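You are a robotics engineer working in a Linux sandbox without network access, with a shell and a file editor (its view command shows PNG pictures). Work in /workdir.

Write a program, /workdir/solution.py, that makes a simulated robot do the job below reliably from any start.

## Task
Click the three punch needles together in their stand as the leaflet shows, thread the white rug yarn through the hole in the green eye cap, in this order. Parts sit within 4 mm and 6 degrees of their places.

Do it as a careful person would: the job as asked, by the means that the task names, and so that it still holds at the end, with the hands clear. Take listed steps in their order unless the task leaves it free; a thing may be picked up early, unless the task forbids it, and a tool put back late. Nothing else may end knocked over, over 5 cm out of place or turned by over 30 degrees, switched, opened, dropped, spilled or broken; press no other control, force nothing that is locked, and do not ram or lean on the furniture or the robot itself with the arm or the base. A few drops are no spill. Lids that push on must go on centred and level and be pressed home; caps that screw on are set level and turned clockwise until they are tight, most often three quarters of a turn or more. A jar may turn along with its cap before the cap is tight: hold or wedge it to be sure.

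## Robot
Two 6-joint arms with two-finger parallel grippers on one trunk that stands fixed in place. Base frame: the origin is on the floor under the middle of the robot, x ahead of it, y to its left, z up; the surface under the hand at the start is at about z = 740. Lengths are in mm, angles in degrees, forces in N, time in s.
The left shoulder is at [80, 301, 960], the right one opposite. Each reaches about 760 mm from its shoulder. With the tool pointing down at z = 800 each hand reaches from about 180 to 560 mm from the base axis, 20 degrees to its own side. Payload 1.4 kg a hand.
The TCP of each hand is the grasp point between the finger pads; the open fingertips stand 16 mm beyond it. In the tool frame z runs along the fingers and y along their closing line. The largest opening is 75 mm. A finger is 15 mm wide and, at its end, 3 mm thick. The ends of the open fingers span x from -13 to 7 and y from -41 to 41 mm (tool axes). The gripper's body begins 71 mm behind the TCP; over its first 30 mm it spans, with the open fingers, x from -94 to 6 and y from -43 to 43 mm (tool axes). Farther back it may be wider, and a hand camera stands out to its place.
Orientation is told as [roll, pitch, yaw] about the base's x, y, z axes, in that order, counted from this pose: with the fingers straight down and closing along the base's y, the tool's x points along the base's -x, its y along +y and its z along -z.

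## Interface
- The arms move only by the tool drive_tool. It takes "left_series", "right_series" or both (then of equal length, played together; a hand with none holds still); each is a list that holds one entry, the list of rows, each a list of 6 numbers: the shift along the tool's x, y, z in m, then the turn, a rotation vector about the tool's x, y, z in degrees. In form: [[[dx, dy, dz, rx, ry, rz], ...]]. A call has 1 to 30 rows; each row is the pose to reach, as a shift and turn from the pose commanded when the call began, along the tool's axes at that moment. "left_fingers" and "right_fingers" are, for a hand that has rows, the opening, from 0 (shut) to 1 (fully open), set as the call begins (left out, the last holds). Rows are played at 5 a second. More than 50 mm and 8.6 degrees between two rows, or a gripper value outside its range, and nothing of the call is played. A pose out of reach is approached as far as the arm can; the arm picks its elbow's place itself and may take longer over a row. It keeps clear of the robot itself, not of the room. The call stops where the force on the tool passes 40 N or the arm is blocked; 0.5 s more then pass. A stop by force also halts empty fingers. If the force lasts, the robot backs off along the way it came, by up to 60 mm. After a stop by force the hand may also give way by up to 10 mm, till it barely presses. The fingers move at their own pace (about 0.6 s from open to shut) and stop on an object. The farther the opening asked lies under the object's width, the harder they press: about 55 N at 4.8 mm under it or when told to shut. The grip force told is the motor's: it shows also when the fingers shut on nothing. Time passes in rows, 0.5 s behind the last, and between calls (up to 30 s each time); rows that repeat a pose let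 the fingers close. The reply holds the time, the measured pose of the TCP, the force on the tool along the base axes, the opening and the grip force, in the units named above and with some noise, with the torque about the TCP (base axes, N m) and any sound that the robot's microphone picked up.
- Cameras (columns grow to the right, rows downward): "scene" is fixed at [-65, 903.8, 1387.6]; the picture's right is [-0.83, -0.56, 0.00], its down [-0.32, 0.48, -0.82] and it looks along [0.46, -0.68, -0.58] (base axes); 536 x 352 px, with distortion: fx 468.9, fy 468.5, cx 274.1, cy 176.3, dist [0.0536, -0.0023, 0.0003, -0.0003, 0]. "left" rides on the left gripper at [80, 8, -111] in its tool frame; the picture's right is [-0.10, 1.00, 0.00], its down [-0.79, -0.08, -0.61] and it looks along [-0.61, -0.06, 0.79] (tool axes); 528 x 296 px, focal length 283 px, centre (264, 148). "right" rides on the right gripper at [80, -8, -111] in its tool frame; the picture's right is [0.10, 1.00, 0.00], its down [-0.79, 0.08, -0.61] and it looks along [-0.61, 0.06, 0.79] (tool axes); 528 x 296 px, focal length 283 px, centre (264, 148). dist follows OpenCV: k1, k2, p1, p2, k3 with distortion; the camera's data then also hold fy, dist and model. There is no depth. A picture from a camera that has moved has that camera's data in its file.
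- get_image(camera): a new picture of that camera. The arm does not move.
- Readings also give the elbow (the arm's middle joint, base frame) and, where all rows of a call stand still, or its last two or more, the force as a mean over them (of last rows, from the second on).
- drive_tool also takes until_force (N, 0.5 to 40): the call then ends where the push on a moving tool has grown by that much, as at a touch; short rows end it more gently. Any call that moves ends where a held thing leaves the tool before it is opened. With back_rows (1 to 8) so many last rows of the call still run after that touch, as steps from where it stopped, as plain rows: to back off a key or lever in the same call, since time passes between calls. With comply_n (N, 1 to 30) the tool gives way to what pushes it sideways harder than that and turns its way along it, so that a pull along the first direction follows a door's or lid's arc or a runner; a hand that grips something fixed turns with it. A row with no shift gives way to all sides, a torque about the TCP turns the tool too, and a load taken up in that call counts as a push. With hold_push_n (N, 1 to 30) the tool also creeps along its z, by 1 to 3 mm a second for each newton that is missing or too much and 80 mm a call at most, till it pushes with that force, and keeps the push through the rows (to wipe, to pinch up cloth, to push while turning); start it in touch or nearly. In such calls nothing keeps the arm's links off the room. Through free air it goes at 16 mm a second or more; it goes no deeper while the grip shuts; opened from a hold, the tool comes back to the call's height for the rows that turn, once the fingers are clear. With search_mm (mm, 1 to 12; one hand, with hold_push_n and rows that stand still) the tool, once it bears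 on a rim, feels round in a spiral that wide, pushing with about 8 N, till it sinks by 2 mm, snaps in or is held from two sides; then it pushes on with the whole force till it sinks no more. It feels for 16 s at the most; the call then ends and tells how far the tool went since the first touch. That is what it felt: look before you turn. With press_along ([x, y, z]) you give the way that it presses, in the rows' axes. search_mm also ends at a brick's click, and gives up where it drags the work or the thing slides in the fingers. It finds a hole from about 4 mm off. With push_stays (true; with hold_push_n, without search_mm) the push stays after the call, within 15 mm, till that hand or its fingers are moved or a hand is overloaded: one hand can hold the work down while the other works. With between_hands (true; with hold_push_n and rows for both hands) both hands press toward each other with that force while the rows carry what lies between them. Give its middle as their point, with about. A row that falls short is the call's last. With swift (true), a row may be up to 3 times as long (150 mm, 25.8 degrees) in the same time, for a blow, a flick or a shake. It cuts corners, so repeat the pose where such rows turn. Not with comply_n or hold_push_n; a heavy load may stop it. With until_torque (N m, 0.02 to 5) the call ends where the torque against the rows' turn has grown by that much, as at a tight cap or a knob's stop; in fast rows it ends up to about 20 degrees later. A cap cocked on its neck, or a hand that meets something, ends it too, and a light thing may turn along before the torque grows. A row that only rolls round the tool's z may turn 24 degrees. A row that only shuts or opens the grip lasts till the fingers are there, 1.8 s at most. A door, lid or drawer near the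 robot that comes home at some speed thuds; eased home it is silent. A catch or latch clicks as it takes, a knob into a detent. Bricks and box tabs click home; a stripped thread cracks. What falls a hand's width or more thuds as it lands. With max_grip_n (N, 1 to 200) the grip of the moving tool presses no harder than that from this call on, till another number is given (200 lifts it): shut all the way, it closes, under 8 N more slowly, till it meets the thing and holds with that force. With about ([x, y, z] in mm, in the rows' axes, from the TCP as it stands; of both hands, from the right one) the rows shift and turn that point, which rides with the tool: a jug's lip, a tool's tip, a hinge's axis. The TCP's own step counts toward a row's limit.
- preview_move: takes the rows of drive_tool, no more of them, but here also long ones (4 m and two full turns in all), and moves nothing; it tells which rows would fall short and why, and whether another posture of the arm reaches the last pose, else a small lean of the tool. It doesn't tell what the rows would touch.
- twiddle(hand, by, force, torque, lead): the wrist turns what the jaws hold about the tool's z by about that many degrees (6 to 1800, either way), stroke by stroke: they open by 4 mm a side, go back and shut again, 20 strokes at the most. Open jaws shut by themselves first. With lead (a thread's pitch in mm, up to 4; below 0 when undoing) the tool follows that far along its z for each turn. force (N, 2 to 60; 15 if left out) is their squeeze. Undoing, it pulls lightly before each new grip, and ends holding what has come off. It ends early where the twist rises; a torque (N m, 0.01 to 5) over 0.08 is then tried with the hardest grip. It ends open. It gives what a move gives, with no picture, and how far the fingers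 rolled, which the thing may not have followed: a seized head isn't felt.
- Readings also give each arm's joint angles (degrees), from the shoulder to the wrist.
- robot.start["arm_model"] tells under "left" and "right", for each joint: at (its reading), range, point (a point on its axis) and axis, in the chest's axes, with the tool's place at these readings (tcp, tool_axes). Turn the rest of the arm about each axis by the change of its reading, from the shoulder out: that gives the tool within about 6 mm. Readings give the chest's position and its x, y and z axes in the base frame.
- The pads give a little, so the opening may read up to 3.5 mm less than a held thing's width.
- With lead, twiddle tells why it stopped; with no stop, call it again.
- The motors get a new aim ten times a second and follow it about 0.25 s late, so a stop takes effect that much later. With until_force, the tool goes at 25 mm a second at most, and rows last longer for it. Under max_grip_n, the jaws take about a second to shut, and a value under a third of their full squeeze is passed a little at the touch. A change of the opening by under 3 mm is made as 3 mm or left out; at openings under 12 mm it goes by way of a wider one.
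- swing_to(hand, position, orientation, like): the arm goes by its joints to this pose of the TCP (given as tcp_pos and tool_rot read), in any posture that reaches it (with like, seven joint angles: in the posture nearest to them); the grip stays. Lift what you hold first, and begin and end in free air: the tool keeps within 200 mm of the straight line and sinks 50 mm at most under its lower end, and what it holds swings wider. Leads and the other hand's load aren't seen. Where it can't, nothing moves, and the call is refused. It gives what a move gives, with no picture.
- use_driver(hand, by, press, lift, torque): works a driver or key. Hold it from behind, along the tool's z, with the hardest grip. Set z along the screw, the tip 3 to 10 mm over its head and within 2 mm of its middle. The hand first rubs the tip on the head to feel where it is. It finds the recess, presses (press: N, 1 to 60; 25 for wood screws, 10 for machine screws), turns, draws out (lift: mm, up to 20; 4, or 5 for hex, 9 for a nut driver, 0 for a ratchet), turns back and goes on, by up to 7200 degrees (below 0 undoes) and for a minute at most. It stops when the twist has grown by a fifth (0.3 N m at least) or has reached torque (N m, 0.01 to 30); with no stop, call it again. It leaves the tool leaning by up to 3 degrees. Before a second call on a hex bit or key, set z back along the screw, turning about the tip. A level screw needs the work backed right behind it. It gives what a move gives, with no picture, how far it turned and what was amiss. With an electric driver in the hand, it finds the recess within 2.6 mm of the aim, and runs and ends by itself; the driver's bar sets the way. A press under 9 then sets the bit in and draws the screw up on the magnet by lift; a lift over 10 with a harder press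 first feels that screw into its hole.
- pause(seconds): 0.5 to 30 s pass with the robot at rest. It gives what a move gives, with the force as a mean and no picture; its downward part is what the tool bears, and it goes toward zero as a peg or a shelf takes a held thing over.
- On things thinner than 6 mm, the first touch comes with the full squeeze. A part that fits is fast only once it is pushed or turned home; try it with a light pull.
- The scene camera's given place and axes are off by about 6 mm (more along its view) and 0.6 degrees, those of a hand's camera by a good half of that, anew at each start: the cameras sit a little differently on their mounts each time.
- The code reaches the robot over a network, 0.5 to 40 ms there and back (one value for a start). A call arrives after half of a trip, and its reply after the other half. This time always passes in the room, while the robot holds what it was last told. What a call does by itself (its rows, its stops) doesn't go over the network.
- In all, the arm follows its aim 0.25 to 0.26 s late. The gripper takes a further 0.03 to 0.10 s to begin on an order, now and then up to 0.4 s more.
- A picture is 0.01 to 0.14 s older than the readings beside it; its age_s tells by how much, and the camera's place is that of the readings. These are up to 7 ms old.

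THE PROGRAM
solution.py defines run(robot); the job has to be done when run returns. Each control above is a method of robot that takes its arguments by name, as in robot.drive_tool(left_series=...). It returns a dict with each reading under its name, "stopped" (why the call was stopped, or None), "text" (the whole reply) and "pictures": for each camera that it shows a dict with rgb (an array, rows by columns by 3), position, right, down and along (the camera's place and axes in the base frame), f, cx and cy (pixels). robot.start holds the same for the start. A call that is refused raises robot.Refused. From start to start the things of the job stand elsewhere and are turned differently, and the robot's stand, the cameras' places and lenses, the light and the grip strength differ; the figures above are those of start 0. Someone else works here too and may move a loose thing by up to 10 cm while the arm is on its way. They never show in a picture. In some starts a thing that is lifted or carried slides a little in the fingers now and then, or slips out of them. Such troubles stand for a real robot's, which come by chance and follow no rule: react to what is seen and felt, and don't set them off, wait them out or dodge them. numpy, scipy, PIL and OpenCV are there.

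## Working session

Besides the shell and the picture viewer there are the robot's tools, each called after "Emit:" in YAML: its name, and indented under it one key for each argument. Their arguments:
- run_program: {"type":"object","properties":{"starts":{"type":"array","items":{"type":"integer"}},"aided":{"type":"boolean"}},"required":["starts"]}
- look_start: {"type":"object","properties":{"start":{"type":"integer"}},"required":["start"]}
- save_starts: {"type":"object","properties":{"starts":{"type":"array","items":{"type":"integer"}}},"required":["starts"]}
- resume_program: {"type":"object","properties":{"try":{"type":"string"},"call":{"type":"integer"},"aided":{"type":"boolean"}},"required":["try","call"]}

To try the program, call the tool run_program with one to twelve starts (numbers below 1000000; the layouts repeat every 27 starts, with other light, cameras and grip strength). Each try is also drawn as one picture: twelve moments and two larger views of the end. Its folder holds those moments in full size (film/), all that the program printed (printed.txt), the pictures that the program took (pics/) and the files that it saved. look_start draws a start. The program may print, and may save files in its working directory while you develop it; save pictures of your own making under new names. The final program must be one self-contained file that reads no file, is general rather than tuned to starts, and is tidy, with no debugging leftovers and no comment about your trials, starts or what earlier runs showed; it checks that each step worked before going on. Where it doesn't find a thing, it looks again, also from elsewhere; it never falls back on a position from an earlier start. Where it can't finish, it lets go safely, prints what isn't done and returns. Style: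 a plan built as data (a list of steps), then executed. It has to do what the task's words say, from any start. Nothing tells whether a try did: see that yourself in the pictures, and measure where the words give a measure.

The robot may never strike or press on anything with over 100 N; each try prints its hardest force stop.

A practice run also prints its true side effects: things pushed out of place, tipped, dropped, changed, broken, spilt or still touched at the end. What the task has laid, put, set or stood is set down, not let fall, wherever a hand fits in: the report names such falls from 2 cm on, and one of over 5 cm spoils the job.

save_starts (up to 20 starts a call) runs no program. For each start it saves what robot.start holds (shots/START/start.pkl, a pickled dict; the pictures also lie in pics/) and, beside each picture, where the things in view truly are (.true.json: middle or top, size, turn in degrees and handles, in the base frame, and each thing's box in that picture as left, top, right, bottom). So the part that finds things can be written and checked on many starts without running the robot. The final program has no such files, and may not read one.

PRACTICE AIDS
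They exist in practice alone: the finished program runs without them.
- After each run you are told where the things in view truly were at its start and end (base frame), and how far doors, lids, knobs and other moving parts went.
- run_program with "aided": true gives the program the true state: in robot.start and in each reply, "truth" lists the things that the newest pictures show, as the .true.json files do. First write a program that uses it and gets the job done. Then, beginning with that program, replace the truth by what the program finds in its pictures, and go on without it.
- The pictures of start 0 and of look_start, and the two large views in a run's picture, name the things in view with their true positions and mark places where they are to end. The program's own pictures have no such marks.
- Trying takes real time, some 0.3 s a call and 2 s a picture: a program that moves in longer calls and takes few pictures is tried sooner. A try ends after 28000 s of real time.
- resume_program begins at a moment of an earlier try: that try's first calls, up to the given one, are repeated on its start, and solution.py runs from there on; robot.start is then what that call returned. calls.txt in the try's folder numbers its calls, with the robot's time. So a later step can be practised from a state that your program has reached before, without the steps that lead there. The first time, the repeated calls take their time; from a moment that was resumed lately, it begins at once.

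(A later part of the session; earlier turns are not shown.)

View /workdir/v/m.png

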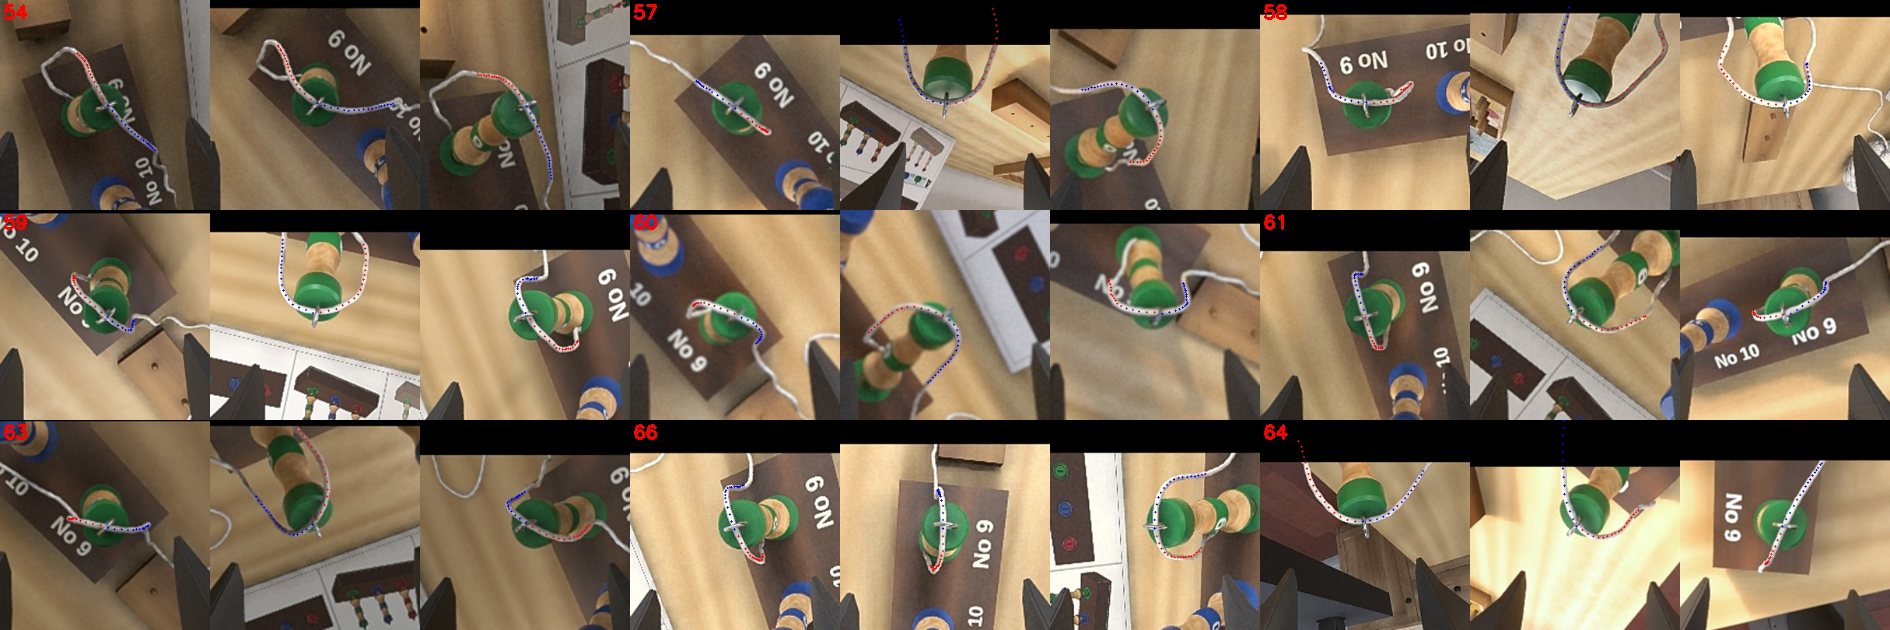

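View /workdir/runs/039_start54/film.png

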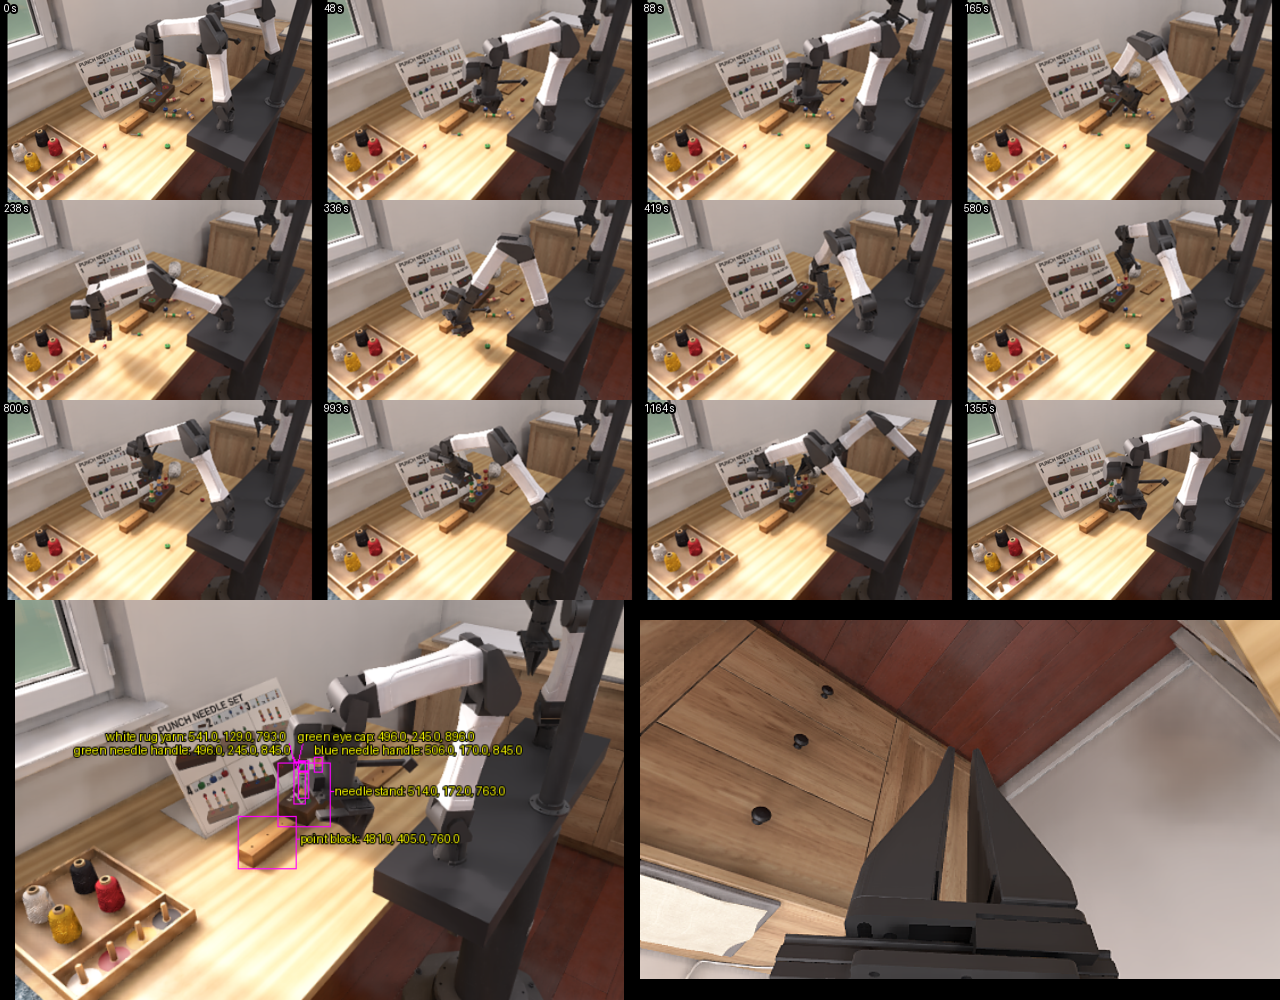

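```bash
cd /workdir; ls; wc -l src/*; cat dev/yl.sh; cat dev/full.py
```

```text
N.py
__pycache__
build.py
cal2_0.pkl
cal2_18.pkl
cal2_22.pkl
cal2_5.pkl
cal2_6.pkl
cal2_9.pkl
cal_0.pkl
cal_18.pkl
cal_22.pkl
cal_5.pkl
cal_6.pkl
cal_9.pkl
dev
kin.py
kin0.py
mont.py
pics
plot.py
runs
shots
solution.py
src
src_c10
src_c11
src_c12
src_c12pre
src_c3
src_c6
src_c7
src_c8
src_c9
start0
t1.py
truth.py
v
    14 src/p0_head.py
   215 src/p1_geom.py
   125 src/p2_room.py
   328 src/p3_sight.py
    91 src/p4_things.py
   132 src/p5_belief.py
   189 src/p6_arm.py
   311 src/p7_cell.py
   150 src/p8_a_furniture.py
   365 src/p8_survey.py
   247 src/p9_grasps.py
   347 src/pa_steps.py
   278 src/pb_yarn.py
   437 src/pc_thread.py
   141 src/pd_plan.py
  3370 total
#!/bin/bash
# yarn log: run, from line, to line
sed -n "${2:-1},${3:-9999}p" /workdir/runs/$1/log.txt | grep -v "^ *fingers\|checkpoint\|look [0-9]\|^ *pinch \|>read_eye\|>eye_error\|>plan_press\|^ *->" | sed 's/in eye frame/E/; s/\.0\b//g' | cut -c1-${4:-170}
def show_line(cell,pics,lines,tag,centre):
    ims=[]
    for p in pics:
        u=np.round(np.clip(p.project(centre),0,p.size)).astype(int);h=int(np.clip(55*p.f[0]/norm(p.local(centre)),30,130));s=270/(2*h)
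        im=cv2.copyMakeBorder(p.rgb.clip(0,255).astype(np.uint8)[...,::-1],300,300,300,300,0)
        im=cv2.resize(im[u[1]+300-h:u[1]+300+h,u[0]+300-h:u[0]+300+h],(270,270),interpolation=cv2.INTER_CUBIC)
        for P,c in zip(lines,((0,0,255),(255,0,0))):
            for v in p.project(P[::2]): cv2.circle(im,tuple(int(x) for x in np.round(np.clip((v-u+h+.5)*s-.5,-999,999))),1,c,-1)
        ims.append(im)
    SHOT[0]+=1;cv2.imwrite(f'y{SHOT[0]:03d}_{tag}.jpg',np.hstack(ims))
CELL=[None]
def yarn_truth(cell):
    t=truth_of(cell,'white rug yarn');c=truth_of(cell,'green cap')
    return '' if not(t and c) else f"capyaw {c['yaw']:.0f} tip {np.round(np.array(t['corners'][2])-c['centre'])}" if 'corners' in t else ''
def instrument():
    g=globals()
    trace_all([n for n in ['survey','locate','confirm_part','note_parts','read_eye','close_on','pick','lay_down','seat','check_place','make_handy','set_in_place','click','plan_press','square_eye','eye_error','find_yarn','hand_over','take_end','pinch_yarn','lay_yarn','take_yarn','feed_yarn','draw_yarn','leave_yarn','hanging_end','recover','put_aside','find_stand','check_yarn','check_support','shove_block','make_room'] if n in g])
    def after(name,fn):
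        old=g[name]
        def new(*a,**k):
            r=old(*a,**k);fn(r,*a);return r
        g[name]=new
    ind=lambda *a:log('  '*DEPTH[0],*a)
    def held(r,cell,pics,*a):
        L=carry(cell.arms[cell.yarn_hand].tool,r);show_line(cell,pics,[L],'held',L[len(L)//2])
        ind(f'held {SHOT[0]} {length_of(r):.0f}mm',r[[0,len(r)//2,-1]].round(1).tolist(),'in eye frame',carry(inverse(eye_of(cell)),L[[0,-1]]).round(1).tolist(),yarn_truth(cell))
    after('held_end',held)
    after('level_end',lambda r,cell,p:held(r,cell,[p]))
    after('plan_shove',lambda r,cell,hand,m:ind('shove',hand,(pos(m.place)-cell.block_home).round(),round(r[0],2)));after('find_block',lambda r,cell:ind('block',(pos(cell.furniture['point block'][0].place)-cell.block_home).round(),truth_of(cell,'point block')))
    def through(r,cell,pics):
        show_line(cell,pics,r or [],'through',pos(eye_of(cell)))
        ind(f'through {SHOT[0]}',r and [(round(length_of(x)),carry(inverse(eye_of(cell)),x[-1]).round().tolist()) for x in r],yarn_truth(cell))
    after('through_eye',through)
    after('plan_feed',lambda r,cell,hand,held:ind('feed',hand,round(r[0],2),None if r[1] is None else ('out' if r[1]@eye_of(cell)[:3,0]>0 else 'in',round(angle_between(r[2][:,2],-UP)))))
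    after('plan_take',lambda r,cell,hand,far,n=4000:n>2000 and ind('take',hand,round(r[0],2),carry(inverse(eye_of(cell))@r[1],YARN_PAD).round()))
    after('plan_pull',lambda r,cell,hand,w:ind('pull',hand,round(w),carry(inverse(eye_of(cell))@r,YARN_PAD).round()))
    after('plan_pinch',lambda r,*a:r.score>0 and ind('pinch',r.hand,r.out,r.side,r.angles.round(),round(r.score,2)))
    after('eye_error',lambda r,cell,n:ind('eye error',round(r,1)))
    after('best_direct',lambda r,*a:ind('direct',r.hand,r.pitch,r.roll,round(r.score,2)))
    after('find_yarn',lambda r,cell:r and ind('yarn end',cell.yarn[0].round(),'dir',round(bearing(cell.yarn[0]-point_along(cell.yarn,40))),'len',round(length_of(cell.yarn))))
    cal=g['calibrate']
    def calibrate(cell,pics):
        keep=[dict(p.__dict__,rgb=p.rgb.astype(np.float16),maps={}) for p in pics];pickle.dump(keep,open('survey.pkl','wb'));del keep
        cal(cell,pics);log('known',len(cell.known()),'missing',set(THINGS)-set(cell.known()),'furniture',list(cell.furniture),np.round(getattr(cell,'fits',0),2),'yarn',None if cell.yarn is None else (cell.yarn[0].round(),round(length_of(cell.yarn))))
    g['calibrate']=calibrate
    def stepped(fn):
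        def call(cell,*a):
            if cell.robot.n>CAP: raise RuntimeError('cap')
            checkpoint(cell,f'{cell.robot.n:04d}',[(s.words,s.done,s.failures) for s in PLANNED[0]]);return fn(cell,*a)
        return call
    for n in ('make_handy','set_in_place','click','square_eye','take_yarn','feed_yarn','draw_yarn','check_yarn'): g[n]=stepped(g[n])
    ex=g['execute']
    def execute(cell,plan): PLANNED[0]=plan;CELL[0]=cell;return ex(cell,plan)
    g['execute']=execute
CAP=1350;PLANNED=[[]];real_run=run
def print(*a):
    if not a[0].startswith('Not done'): log('PRINT',*a)
def resume_point(robot):
    import glob
    best=[]
    for d in RESUMES:
        times={int(l.split()[0]):float(l.split()[1]) for l in open(f'/workdir/runs/{d}/calls.txt') if l[0].isdigit()}
        best+=[(abs(times.get(int(f[-8:-4]),-99)-robot.start['time']),f) for f in glob.glob(f'/workdir/runs/{d}/ck_*.pkl')]
    log('resume',min(best));return min(best)[1]
def run(robot):
    import builtins
    robot=Recorder(robot);instrument();t=time.process_time();robot.last=robot.start
    try:
        if robot.start['time']>1:
            path=resume_point(robot);cell,done=restore(robot,path)
            old=not hasattr(cell,'clicked')
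            if old:
                first=pickle.load(open(path[:path.rindex('/')]+'/rec.pkl','rb'))[2]['pictures']
                cell.__dict__.update(held=None,threaded=None,pinch=None,yarn_hand=None,clicked={n for n in PARTS if cell.is_seated(n)},gains={h:white_balance(Picture(first[h],h).rgb) for h in HANDS})
            plan=[Step("look the table over",survey,done=True)]+make_plan(cell)
            if old:
                for s in plan: s.done=s.subject!='yarn' and s.action is not finish
            else:
                for s,(w,d,f) in zip(plan,done): s.done=d and w==s.words
            FIX(cell,plan);execute(cell,plan)
        else: real_run(robot)
    except Exception: log(traceback.format_exc());builtins.print(traceback.format_exc()[-300:])
    left=[s.words for s in PLANNED[0] if not s.done]
    msg=f'END calls {robot.n} cpu {time.process_time()-t:.0f} fails {sum(s.failures for s in PLANNED[0])} left {len(left)} {left[:1]}';log(msg);builtins.print(msg)
RESUMES=['035_start26','035_start20','035_start8','035_start16']
def FIX(cell,plan): pass
```

```bash
cd /workdir; cat src/pc*; cat src/pd*
```

```text
# ---------------------------------------------------------------- taking the yarn off the table

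YARN_OUT, YARN_OPENING = 38.0, 14.0  # how much of its end stands out before the fingers, and their opening round it
SQUARE, ASKEW = np.array([30, 24, 10]), np.array([42, 34, 11])  # limits to the angles of a pinch: for threading, for moving the yarn


def frame_toward(way):
    """The attitude of a tool that points down with its x along a direction."""
    return frame_along(way)[..., [2, 0, 1]] * [1, -1, -1]


def offering(attitudes, point, spot):
    """Tool poses that bring a point of the tool to a spot."""
    return pose(attitudes, spot - spin(attitudes, point))


def pinching(spots, ways, angles=np.zeros(3)):
    """Tool poses with the fingertips on the table at spots and with x along directions, but for some angles."""
    attitudes = frame_toward(ways) @ about(2, angles[..., 0]) @ about(1, angles[..., 1]) @ about(0, angles[..., 2])
    rise, bank = attitudes[..., 2, :1], attitudes[..., 2, 1:2]
    toward_low_corner = np.clip(20 * rise, -5, 5)
    lift = 0.5 + 7 * np.abs(rise) - toward_low_corner * rise + (YARN_OPENING / 2 + 3) * np.abs(bank)
    return offering(attitudes, FINGER_TIP.mean(0) - toward_low_corner * [1, 0, 0], spots * [1, 1, 0] + (TABLE + lift) * UP)


def yarn_root(pitch):
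    """In the tool frame, where pinched yarn leaves the fingers, with x along it and z up from the table."""
    return inverse(pinching(np.zeros(3), heading(0), np.array([0, pitch, 0]))) @ at(8, 0, YARN_LEVEL)


STRAIGHT_END = carry(yarn_root(0), np.arange(0, YARN_OUT, YARN_STEP)[:, None] * [1, 0, 0])


@dataclass
class Pinch:
    """A way to pinch the yarn off the table."""
    hand: str
    out: float  # how far from its end
    side: int  # the end then stands out on this side of the tool's x
    angles: np.ndarray  # the tool's turn from the yarn's direction, its pitch and its roll
    score: float
    leash: float = 0.0  # so far from the skein it may be carried
    tail: float = 0.0  # about so much yarn then hangs from the fingers


def pinch_at(line, out, side, angles):
    front, back = point_along(line, [out, out + 14])
    return pinching((front + back) / 2, side * (front - back), angles)


def pinch_ease(cell, hand, tools):
    return np.minimum(ease(cell, hand, from_above(shifted(tools, 3.5 * UP)), YARN_OPENING, cell.shapes()) / 0.6, 1)


def plan_pinch(cell, hand, out, side, limits):
    """The best way for a hand to pinch the yarn at a place, as squarely as its reach allows."""
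    angles = cell.rng.uniform(-1, 1, (300, 3)) * limits * np.minimum(np.linspace(0, 2, 300), 1)[:, None]
    scores = pinch_ease(cell, hand, pinch_at(cell.yarn, out, side, angles)) / (1 + norm(angles / [40, 18, 11]) ** 2)
    own, spots = point_along(cell.yarn, out + np.arange(-9.0, 24, 2)), cell.yarn_map.spots(0.5)
    strays = np.sum((norm(spots - own[8]) < 10) & (norm(spots[:, None] - own).min(-1) > 4.5))
    return Pinch(hand, out, side, angles[scores.argmax()], scores.max() / (1 + (strays / 2) ** 2))


def level_end(cell, picture):
    """The yarn from the fingers to its tip, in the tool frame, as if it stood out level."""
    root = yarn_root(cell.pinch.angles[1])
    place, directions = cell.arms[cell.yarn_hand].tool @ root, np.arange(-80.0, 81, 5)
    shown = plain_evidence(picture, pos(place))

    def value(points):
        return shown(carry(place, points))

    direction = directions[value(heading(directions)[:, None] * np.arange(2.0, 11)[:, None]).mean(-1).argmax()]
    return carry(root, follow_strand(value, np.zeros(3), direction, YARN_STEP, LONGEST_RUN))


def held_end(cell, pictures, expected):
    """The yarn from the fingers to its tip, in the tool frame, from several pictures."""
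    tool = cell.arms[cell.yarn_hand].tool
    root = tool @ yarn_root(cell.pinch.angles[1])
    value = agreement(cell, pictures, carry(root, [15, 0, 0]))
    starts, off = patch(pos(root), rot(root)[:, 0], 3)
    return carry(inverse(tool), trace_yarn(value, starts, 0.15 * off**2, rot(root)[:, 0], 60, expected))


def pinch_yarn(cell, pinch):
    """Pinch the yarn off the table; tells whether it has come along."""
    hand, arm, tips = pinch.hand, cell.arms[pinch.hand], FINGER_TIP.mean(0)

    def target(height):
        return shifted(pinch_at(cell.yarn, pinch.out, pinch.side, pinch.angles), height * UP)

    cell.park(OTHER[hand])
    arm.set_fingers(YARN_OPENING)
    cell.go(hand, arm.joints_for(target(35)))
    cell.yarn = realign(cell.look(hand), cell.yarn, pinch.out)
    arm.slide(target(7))
    arm.settle(target(6), tips, 1.2)
    arm.hold_still(3)
    free = arm.force[2]
    for height in (3, 1, -0.5, -2, -3.5, -5, -6.5, -8, -10):
        arm.creep(target(height), tips, rows=3)
        arm.hold_still(3)
        if height < 0 and arm.force[2] > max(4.5, free + 2):
            break
    arm.set_fingers(0)
    arm.hold_still(2)
    cell.yarn_hand, cell.pinch, cell.held = hand, pinch, STRAIGHT_END
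    arm.slide(target(HOVER))
    first = level_end(cell, cell.look(hand))
    arm.slide(max((arm.tool @ at(0, side, -10) for side in (-15, 15)),
                  key=lambda tool: np.nan_to_num(cell.room(hand, arm.joints_for(tool), cell.obstacles(hand)), nan=-99)))
    cell.held = min(first, level_end(cell, cell.look(hand)), key=len)  # what lies behind it cannot prolong it twice
    if length_of(cell.held) < 7:
        arm.slide(target(8))
        arm.bumps.append(arm.tool)
        cell.yarn_hand = None
        let_go(cell, hand, YARN_OPENING)
    return cell.yarn_hand is not None


def lay_yarn(cell):
    """Lay the held yarn down where its end can be taken for the eye.

    A short end is drawn forward to straighten what follows it; a long one is let down tip first.
    """
    hand, skein, pinch = cell.yarn_hand, pos(cell.furniture["skein"][0].place), cell.pinch
    arm, spots, extra = cell.arms[hand], free_spots(cell, 4000, 55), max(pinch.tail, length_of(cell.held)) - YARN_OUT
    ways = heading(bearing(spots - skein) + cell.rng.uniform(-65, 65, len(spots)))
    places = pinching(spots - max(extra, 0) * ways, pinch.side * ways, pinch.angles * [0, 1, 0])
    starts = shifted(places, 8 * UP + (extra * (ways + UP) if extra > 20 else -50 * ways))
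    feeds = {other: plan_feed(cell, other, STRAIGHT_END)[0] for other in HANDS}
    scores = np.max([both(pinch_ease(cell, other, pinching(spots, ways)), feeds[other]) for other in HANDS], 0) + 0.02
    scores = np.minimum(scores, np.minimum(pinch_ease(cell, hand, places), pinch_ease(cell, hand, starts)))
    reach, travel = norm(pos(starts) - skein), (pos(starts) - pos(arm.tool)) * [1, 1, 0]
    scores *= (2 + np.sum(unit(travel) * ways, -1)) / (1 + (reach / pinch.leash) ** 10 + (150 / reach) ** 3 + norm(travel) / 1000)
    if not scores.any():
        raise Trouble("there is no place to lay the yarn")
    best = scores.argmax()
    cell.go(hand, arm.joints_for(shifted(starts[best], HOVER * UP)), 20.0)
    arm.slide(starts[best], shifted(places[best], 4 * UP))
    cell.yarn = spots[best] * [1, 1, 0] + YARN_LEVEL * UP + np.arange(YARN_OUT, -40, -4)[:, None] * ways[best]
    cell.yarn_hand, cell.yarn_fold = None, carry(places[best], FINGER_TIP.mean(0))
    let_go(cell, hand, YARN_OPENING)


def fit_to_feed(held):
    return 0.6 * YARN_OUT < length_of(held) < 1.23 * YARN_OUT and norm(held[-1] - held[0]) > 0.75 * length_of(held)


def pinch_to_feed(cell, feeds, wanted):
    """The best pinch near the end for a hand that can go on to the eye with it, if that is as easy as wanted."""
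    outs = np.unique(np.minimum(YARN_OUT + np.array([-5, 0, 5]), length_of(cell.yarn) - 10))
    pinch = max((plan_pinch(cell, hand, out, 1, SQUARE) for hand in HANDS for out in outs),
                key=lambda way: both(way.score, feeds[way.hand]) / (1 + abs(way.out - YARN_OUT) / 25))
    return pinch if pinch.out > 0.75 * YARN_OUT and both(pinch.score, feeds[pinch.hand]) > wanted else None


def pinch_to_move(cell):
    """The best pinch for moving the yarn to a better place, if there is any."""
    outs = np.unique(np.minimum([YARN_OUT, 55, 75, 110, 160, 220], length_of(cell.yarn) - 10))
    pinch = max((plan_pinch(cell, *way, ASKEW) for way in itertools.product(HANDS, outs, (1, -1))),
                key=lambda way: min(way.score, 0.6) / (way.out + 30))
    return pinch if pinch.score > 0 else None


def take_yarn(cell):
    """Take the yarn near its end with a hand that can bring it to the eye, if need be by way of a better place.

    Where its end cannot be found or reached, its outermost part is moved.
    """
    if cell.yarn_hand or cell.threaded is not None:
        return
    feeds = {hand: plan_feed(cell, hand, STRAIGHT_END)[0] for hand in HANDS}
    for relays_left in (3, 2, 1, 0):
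        free = find_yarn(cell)
        direct = free and pinch_to_feed(cell, feeds, min(EASY_ENOUGH, 0.4 * max(feeds.values())) if relays_left else 0)
        pinch = direct or free and pinch_to_move(cell)
        if not pinch:
            cell.yarn, free = cell.yarn_map.outermost(cell), False
            if not (pinch := pinch_to_move(cell)):
                break
        lies = norm(point_along(cell.yarn, pinch.out) - pos(cell.furniture["skein"][0].place))
        pinch.leash, pinch.tail = max(lies + 30, 0.7 * free * (YARN_LENGTH - pinch.out)), pinch.out if free else 140
        if pinch_yarn(cell, pinch):
            cell.yarn, cell.yarn_map = None, YarnMap(cell)
            if direct and fit_to_feed(cell.held):
                return
            lay_yarn(cell)
    raise Trouble("the end of the yarn cannot be taken")


# ---------------------------------------------------------------- threading the eye

YARN_PAD = np.array([-2.0, 0, 10])  # where the fingers take an end that stands free
STAND_OFF = 20.0  # the held end is looked at so far before the eye
RETREAT = at(-3, 0, -27)  # the way in which opened fingers leave the yarn
ENOUGH_THROUGH, WANTED_THROUGH = 54.0, 115.0  # a shorter end may be pulled back by the weight of the rest


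def eye_of(cell):
    """The middle of the eye, with x along its hole."""
    return cell.place(EYED) @ at(z=EYE_CENTRE)


def eye_shapes(cell, thickness=2.0):
    return [cell.shape(EYED), Box(eye_of(cell), np.array([thickness, 2 * EYE_RADIUS + 2, 2 * EYE_RADIUS + 2]))]


def scatter_about(rng, frames, limits, count):
    """Random attitudes, turned from frames about their z, y and x in turn by at most the limits."""
    z, y, x = (rng.uniform(-1, 1, (count, 3)) * limits).T
    return frames @ about(2, z) @ about(1, y) @ about(0, x)


def slant_of(attitudes, held, way):
    """How far the tip of a held end and the whole of it point off a direction."""
    tip, whole = (angle_between(spin(attitudes, held[-1] - held[k]), way) for k in (-5, 0))
    return np.hypot(0.8 * tip, 0.6 * whole)


def beyond_eye(cell, tool, held):
    """The part of a held end that has passed the eye."""
    line = carry(tool, held)
    return line[norm(line - pos(eye_of(cell))).argmin():]


def plan_take(cell, hand, far, count=4000):
    """The score and the tool pose of the best way to pinch an end that has come through the eye."""
    spots, rng = cell.rng.integers(3, min(len(far) - 1, 18), count), cell.rng
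    along = unit(far[spots + 1] - far[spots - 2])
    attitudes = scatter_about(rng, scatter_about(rng, frame_toward(along), (0, 0, 100), count), (30, 65, 0), count)
    tools = offering(attitudes @ about(2, rng.choice([0, 180], count)), YARN_PAD, far[spots])
    stations = np.array([tools @ at(z=-30), tools, shifted(tools, 15 * unit(far[4] - far[0]))])
    scores = ease(cell, hand, stations, YARN_OPENING, cell.shapes([EYED, "yarn end"]), eye_shapes(cell, 6.0))
    scores *= np.minimum(1, (len(far) - 1 - spots) * YARN_STEP / 9) * (1 - np.abs(np.sum(attitudes[..., 1] * along, -1)))
    return scores.max(), tools[scores.argmax()]


def plan_hand_over(cell, feeder, tool, held, count=4000):
    """The same while the feeding hand still holds the yarn."""
    places = (tool, tool @ RETREAT)
    with cell.supposing([shape for T in places for shape in arm_shapes(feeder, cell.arms[feeder].joints_for(T), T, 8)]):
        return plan_take(cell, OTHER[feeder], beyond_eye(cell, tool, held), count)


def plan_feed(cell, hand, held):
    """The score, direction and attitude of the best way to push an end, held as given, into the eye.

    Yarn that comes from the side of its skein turns the needle least, and the other hand should have room to take it.
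    """
    eye, offers = eye_of(cell), [(0, None, None)]
    from_skein = unit((pos(eye) - pos(cell.furniture["skein"][0].place)) * [1, 1, 0])
    for way in (rot(eye)[:, 0], -rot(eye)[:, 0]):
        attitudes = scatter_about(cell.rng, frame_toward(way), (45, 40, 125), 6000)
        attitudes = attitudes[slant_of(attitudes, held, way) < 35]
        inside = offering(attitudes, held[2], pos(eye))
        stations = np.array([offering(attitudes, held[-1], pos(eye) - STAND_OFF * way), inside, inside @ RETREAT])
        scores = ease(cell, hand, stations, 3.0, cell.shapes([EYED]), eye_shapes(cell)) * (0.65 + 0.35 * way @ from_skein)
        scores *= np.minimum(1 - attitudes[:, 2, 2] / 1.3, 1) / (1 + (slant_of(attitudes, held, way) / 20) ** 2)
        for side in (-1, 1):
            for k in np.argsort(-scores * (side * attitudes[..., 2] @ np.cross(UP, way) > 0))[:1]:
                if 0.5 * max(offer[0] for offer in offers) < scores[k]:
                    taking = plan_hand_over(cell, hand, inside[k], held, 1500)[0]
                    offers.append((scores[k] * min(0.55 + 1.5 * taking, 1), way, attitudes[k]))
    return max(offers, key=lambda offer: offer[0])


def feed_yarn(cell):
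    """Push the held end into the eye as far as the fingers can go."""
    if cell.threaded is not None:
        return
    hand = cell.yarn_hand
    arm, watcher, way, attitude, length = cell.arms[hand], OTHER[hand], None, None, length_of(cell.held)

    def target(point, before):
        return offering(attitude, point, pos(eye_of(cell)) - before * way)

    def measure(spots):
        inside = target(cell.held[2], 0)
        keep_off, pictures = arm_shapes(hand, arm.joints_for(inside), inside, 0), [cell.look(hand)]
        for count in (2, 1, 1):
            pictures = watch(cell, carry(arm.tool, spots), way, (watcher,), pictures, count, keep_off)
            if abs(length_of(seen := held_end(cell, pictures, length)) - length) < 7:
                break
        return seen

    for attempt in range(5):
        if way is None or slant_of(attitude, cell.held, way) > 35:
            _, way, attitude = plan_feed(cell, hand, cell.held)
            if way is None:
                break
            cell.park(watcher)
            cell.go(hand, arm.joints_for(shifted(target(cell.held[-1], STAND_OFF), 15 * UP)), 20.0)
        cell.look(hand)
        arm.slide(target(cell.held[-1], STAND_OFF))
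        held = measure(cell.held[[2, len(cell.held) // 2, -1]])
        if not fit_to_feed(held):
            if attempt >= 2:
                break
            way = None
            continue
        cell.held = held
        if slant_of(attitude, held, way) > 35:
            continue
        arm.slide(target(held[-1], 7), pace=4)
        arm.settle(target(held[-1], 3), held[-1], 1.0, LAX)
        planned, attitude = attitude, rot(arm.tool)
        arm.creep(target(held[-3], 0), held[-3], LAX, 5)
        arm.slide(target(held[len(held) // 2], 0), target(held[3], 0), pace=3)
        seen = measure(held[[4, len(held) // 2, -1]])
        ahead = carry(inverse(pose(frame_toward(way), pos(eye_of(cell)))), carry(arm.tool, seen))
        if ahead[-1, 0] > 0.4 * length_of(held) and norm(ahead - [3, 0, 0]).min() < 5:
            cell.threaded, cell.held = way, seen
            return
        arm.slide(target(held[-1], STAND_OFF), pace=5)
        way, attitude = None if read_eye(cell, EYED, (watcher,)) else way, planned
    cell.park(watcher)
    lay_yarn(cell)
    raise Trouble("the yarn does not go into the eye")


def leave_yarn(cell, hand):
    """Let go of the yarn near the eye and back away from it."""
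    arm = cell.arms[hand]
    arm.set_fingers(8)
    if cell.yarn_hand == hand:
        cell.yarn_hand = None
    arm.slide(arm.tool @ RETREAT, pace=5)
    back_off(cell, hand)
    cell.park(hand)


def through_eye(cell, pictures):
    """The runs of yarn from the eye to its tip and toward its skein; None unless it passes through the hole."""
    eye = pos(eye_of(cell)) - 1.5 * UP
    value = agreement(cell, pictures, eye)
    starts = 1.5 * np.array([node for node in itertools.product(range(-2, 3), repeat=3) if np.dot(node, node) < 6])
    first = trace_yarn(value, eye + starts, 0.03 * norm(starts) ** 2, cell.threaded, 90)
    if len(first) < 6:
        return None
    runs = [first, trace_yarn(value, first[:1], np.zeros(1), first[0] - first[3], 30)]
    if len(runs[1]) < 6 or norm(runs[0][4] - runs[1][4]) < 13 or norm((runs[0][4] + runs[1][4]) / 2 - eye) > 5:
        return None
    runs.sort(key=lambda run: -unit(run[4] - run[0]) @ cell.threaded - 0.8 * (length_of(run) < 50))
    return runs if length_of(runs[1]) > 44 else None


def hanging_end(cell):
    """The end of the yarn behind the eye, once no hand holds it; the arms keep off both runs from then on."""
    way, pictures = cell.threaded, []
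    for across in (way, np.cross(UP, way), way):
        pictures += watch(cell, pos(eye_of(cell)) + np.array([[-10], [10], [25]]) * way, across, HANDS, [], 3)
        if runs := through_eye(cell, pictures[-3:]) or len(pictures) > 3 and through_eye(cell, pictures):
            for name, run in zip(("yarn end", "yarn"), runs):
                cell.furniture[name] = [Rod(start, end, 2) for start, end in zip(run[3::4], [*run[7::4], run[-1]])]
            return runs[0]
    if not any(EYED in picture.found for picture in pictures):
        check_place(cell, EYED)
    cell.threaded = None
    cell.furniture.update({"yarn end": [], "yarn": []})
    raise Trouble("the yarn is not in the eye")


def plan_pull(cell, hand, wanted):
    """The end pose of the best way for a pinching hand to draw the yarn on by a length, along the hole if it can."""
    count, rng, tool, eye = 2500, cell.rng, cell.arms[hand].tool, pos(eye_of(cell))
    aside, slope, share = rng.uniform(-70, 70, count), rng.uniform(-0.8, 0.2, count), rng.uniform(0.2, 1, count)
    pad, bend = carry(tool, YARN_PAD), rng.normal(size=(count, 3)) * 20
    ends = eye + (norm(pad - eye) + share * wanted)[:, None] * unit(heading(bearing(cell.threaded) + aside) + slope[:, None] * UP)
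    stations = [offering(turn(f * bend) @ rot(tool), YARN_PAD, pad + f * (ends - pad)) for f in (0.2, 0.45, 0.7, 1)]
    scores = ease(cell, hand, np.array([*stations, stations[-1] @ RETREAT]), 6.0,
                  cell.shapes([EYED, "yarn", "yarn end"]), eye_shapes(cell))
    scores *= share**2 / (1 + (aside / 40) ** 2 + (slope + 0.3) ** 2 + (norm(bend) / 100) ** 2)
    if not scores.any():
        raise Trouble("there is no room to draw the yarn on")
    return stations[-1][scores.argmax()]


def take_end(cell, hand, tool):
    """Pinch the end behind the eye with a hand at a pose."""
    arm, grasp = cell.arms[hand], inverse(eye_of(cell)) @ tool
    arm.set_fingers(YARN_OPENING)
    cell.go(hand, arm.joints_for(tool @ at(z=-30)))
    for short in (10, 0):
        cell.look(hand)
        arm.slide(eye_of(cell) @ grasp @ at(z=-short), pace=5)
    for farther in (0, 3.5):
        arm.settle(shifted(eye_of(cell) @ grasp, farther * cell.threaded), YARN_PAD, 1.2, LAX)
        arm.set_fingers(0)
        if arm.gap < 0.7:
            cell.yarn_hand = hand
            return
        arm.set_fingers(YARN_OPENING)
    raise Trouble("the fingers catch the eye along with the yarn")


def pull_end(cell, hand, far):
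    cell.arms[hand].slide(plan_pull(cell, hand, WANTED_THROUGH - length_of(far)), pace=5)
    leave_yarn(cell, hand)


def hand_over(cell):
    """Have the other hand take the end and draw it on before the feeding hand lets go, if there is room for both."""
    feeder = cell.yarn_hand
    tool = cell.arms[feeder].tool
    far = beyond_eye(cell, tool, cell.held)
    score, taking = plan_hand_over(cell, feeder, tool, cell.held)
    if score > 0.08:
        take_end(cell, OTHER[feeder], taking)
    leave_yarn(cell, feeder)
    if cell.yarn_hand:
        pull_end(cell, cell.yarn_hand, far)


def draw_yarn(cell):
    """Take the end behind the eye and draw it on until it hangs there by itself."""
    if cell.yarn_hand:
        hand_over(cell)
    for _ in range(4):
        far = hanging_end(cell)
        if length_of(far) > ENOUGH_THROUGH:
            return
        (score, tool), hand = max(((plan_take(cell, hand, far), hand) for hand in HANDS), key=lambda offer: offer[0][0])
        if score <= 0:
            square_eye(cell, EYED)
            continue
        cell.park(OTHER[hand])
        take_end(cell, hand, tool)
        pull_end(cell, hand, far)
    raise Trouble("the yarn cannot be drawn far enough through the eye")


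def check_yarn(cell):
    """See that the yarn still hangs in the eye."""
    if length_of(hanging_end(cell)) < 0.75 * ENOUGH_THROUGH:
        raise Trouble("the yarn has slid back")
# ---------------------------------------------------------------- the plan


@dataclass
class Step:
    words: str
    action: callable
    subject: str = None  # when this is undone, so is the step
    arguments: tuple = ()
    stage: str = ""  # within a stage, the steps on one subject need not wait for those on another
    vital: bool = True  # the later steps cannot do without it
    tries: int = 6
    failures: int = 0
    done: bool = False


def finish(cell):
    for hand in HANDS:
        cell.park(hand)


def make_plan(cell):
    """The leaflet's steps, each for the three needles, the hardest to get at first; then the yarn."""
    def remoteness(colour):
        return carry(cell.place("stand"), [*HOLES[colour], 0])[0] + 40 * (colour == "blue")

    def squaring(name, subject, stage=""):
        return Step(f"turn the eye of the {name} across the stand", square_eye, subject, (name,), stage, vital=False, tries=2)

    plan, colours = [Step("find the stand", find_stand, "stand")], sorted(COLOURS, key=remoteness, reverse=True)
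    for kind in KINDS:
        if kind == "handle":
            loose = [(f"{colours[k]} handle", colours[:k]) for k in (1, 2)] + [(f"{colour} cap", colours) for colour in colours]
            plan += [Step(f"lay the {name} handy", make_handy, None, (name, before), vital=False, tries=2) for name, before in loose]
        for name in (f"{colour} {kind}" for colour in colours):
            plan.append(Step(f"put the {name} in its place", set_in_place, name, (name,), kind))
            if kind != "point":
                plan.append(Step(f"click the {name} home", click, name, (name,), kind, vital=False, tries=4))
            if kind == "cap":
                plan.append(squaring(name, name, kind))
    return plan + [Step("take the end of the yarn", take_yarn, "yarn"),
                   Step("push the yarn into the green eye", feed_yarn, "yarn"),
                   Step("draw the yarn through the green eye", draw_yarn, "yarn"),
                   *(squaring(f"{colour} cap", "yarn") for colour in COLOURS),
                   Step("see that the yarn stays in the green eye", check_yarn, "yarn"),
                   Step("take the hands away", finish)]


def put_aside(cell, name):
    """Lay a held part down wherever it can be taken again."""
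    hand = cell.parent(name)
    check_hold(cell, name)
    places, scores = relay_places(cell, name, seat_table(cell, name))
    for height in (0, 5, 12):
        score, place = plan_laying(cell, hand, name, cell.belief.relative(name), 0, shifted(places, height * UP), scores)
        if score > 0:
            return lay_down(cell, name, place)
    raise Trouble(f"there is no place to lay the {name}")


def back_off(cell, hand):
    """Lift a hand out from among the things; an empty one close to the other arm goes the way that parts them most."""
    arm, other = cell.arms[hand], cell.arm_shapes(OTHER[hand])
    ways = np.array([HOVER * UP, HOVER / 3 * UP])
    if cell.is_empty(hand) and clearance(*cell.arm_balls(hand, arm.q, cell.hand_balls(hand)), other).min() < 40:
        ways = unit(cell.rng.normal(size=(150, 3)) + 0.5 * UP) * HOVER
        q = arm.joints_for(shifted(arm.tool, np.array([0.15, 0.5, 1])[:, None, None] * ways))
        ways = ways[np.argsort(-np.nan_to_num(cell.room(hand, q, cell.obstacles(hand), reach=60).sum(0), nan=-999))]
    elif pos(arm.tool)[2] > STAND_TOP + 150:
        return
    for way in ways[joint_room(arm.joints_for(shifted(arm.tool, ways))) > 0][:1]:
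        arm.slide(shifted(arm.tool, way), pace=8)


def clear_hand(cell, hand):
    """Leave a hand empty and out of the way, with what it held laid down."""
    arm = cell.arms[hand]
    if cell.is_empty(hand):
        if np.abs(arm.q - PARK).max() < 3:
            return
        if arm.opening == 0 and arm.gap > 2:
            arm.set_fingers(arm.gap + 16)
    elif cell.yarn_hand == hand:
        if cell.threaded is not None:
            return leave_yarn(cell, hand)
        if norm(carry(arm.tool, cell.held) - pos(eye_of(cell))).min() < 10:
            arm.slide(arm.tool @ at(*(cell.held[0] - cell.held[-1])), pace=5)
    back_off(cell, hand)
    for name in cell.held_by(hand):
        put_aside(cell, name)
    if cell.yarn_hand == hand:
        lay_yarn(cell)
    cell.park(hand)


def recover(cell):
    """Clear both hands, trying again where that goes wrong itself."""
    for hand in sorted(HANDS, key=cell.is_empty, reverse=True) * 3:
        try:
            clear_hand(cell, hand)
        except (Trouble, cell.robot.Refused) as trouble:
            print(f"While clearing the {hand} hand: {trouble}")


def next_step(plan):
    """The first step that is not done; one that has failed twice lets the others of its stage go first."""
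    waiting = [step for step in plan if not step.done and (step.vital or step.failures < step.tries)]
    ready = [step for k, step in enumerate(waiting) if k == 0 or step.stage and step.stage == waiting[0].stage
             and all(earlier.subject != step.subject for earlier in waiting[:k])]
    return min(ready, key=lambda step: step.failures // 2, default=None)


def execute(cell, plan):
    """Do the steps, until none is left or a vital one keeps failing; tells whether none is left."""
    while step := next_step(plan):
        if step.failures >= step.tries:
            return False
        try:
            if step.failures and step.action is set_in_place:
                check_support(cell, step.subject)
            step.action(cell, *step.arguments)
            step.done = True
        except (Trouble, cell.robot.Refused) as trouble:
            print(f"Could not {step.words}: {trouble}")
            step.failures += 1
            recover(cell)
            undone = ["yarn", *(name for name in PARTS if not cell.is_seated(name))] + ["stand"] * (cell.stand_misses > 0)
            for other in plan:
                other.done &= other.subject not in undone
    return True


def run(robot):
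    cell = Cell(robot)
    plan = [Step("look the table over", survey)]
    if execute(cell, plan):
        plan += make_plan(cell)
        execute(cell, plan)
    for step in plan:
        if not step.done:
            print(f"Not done: {step.words}")
```

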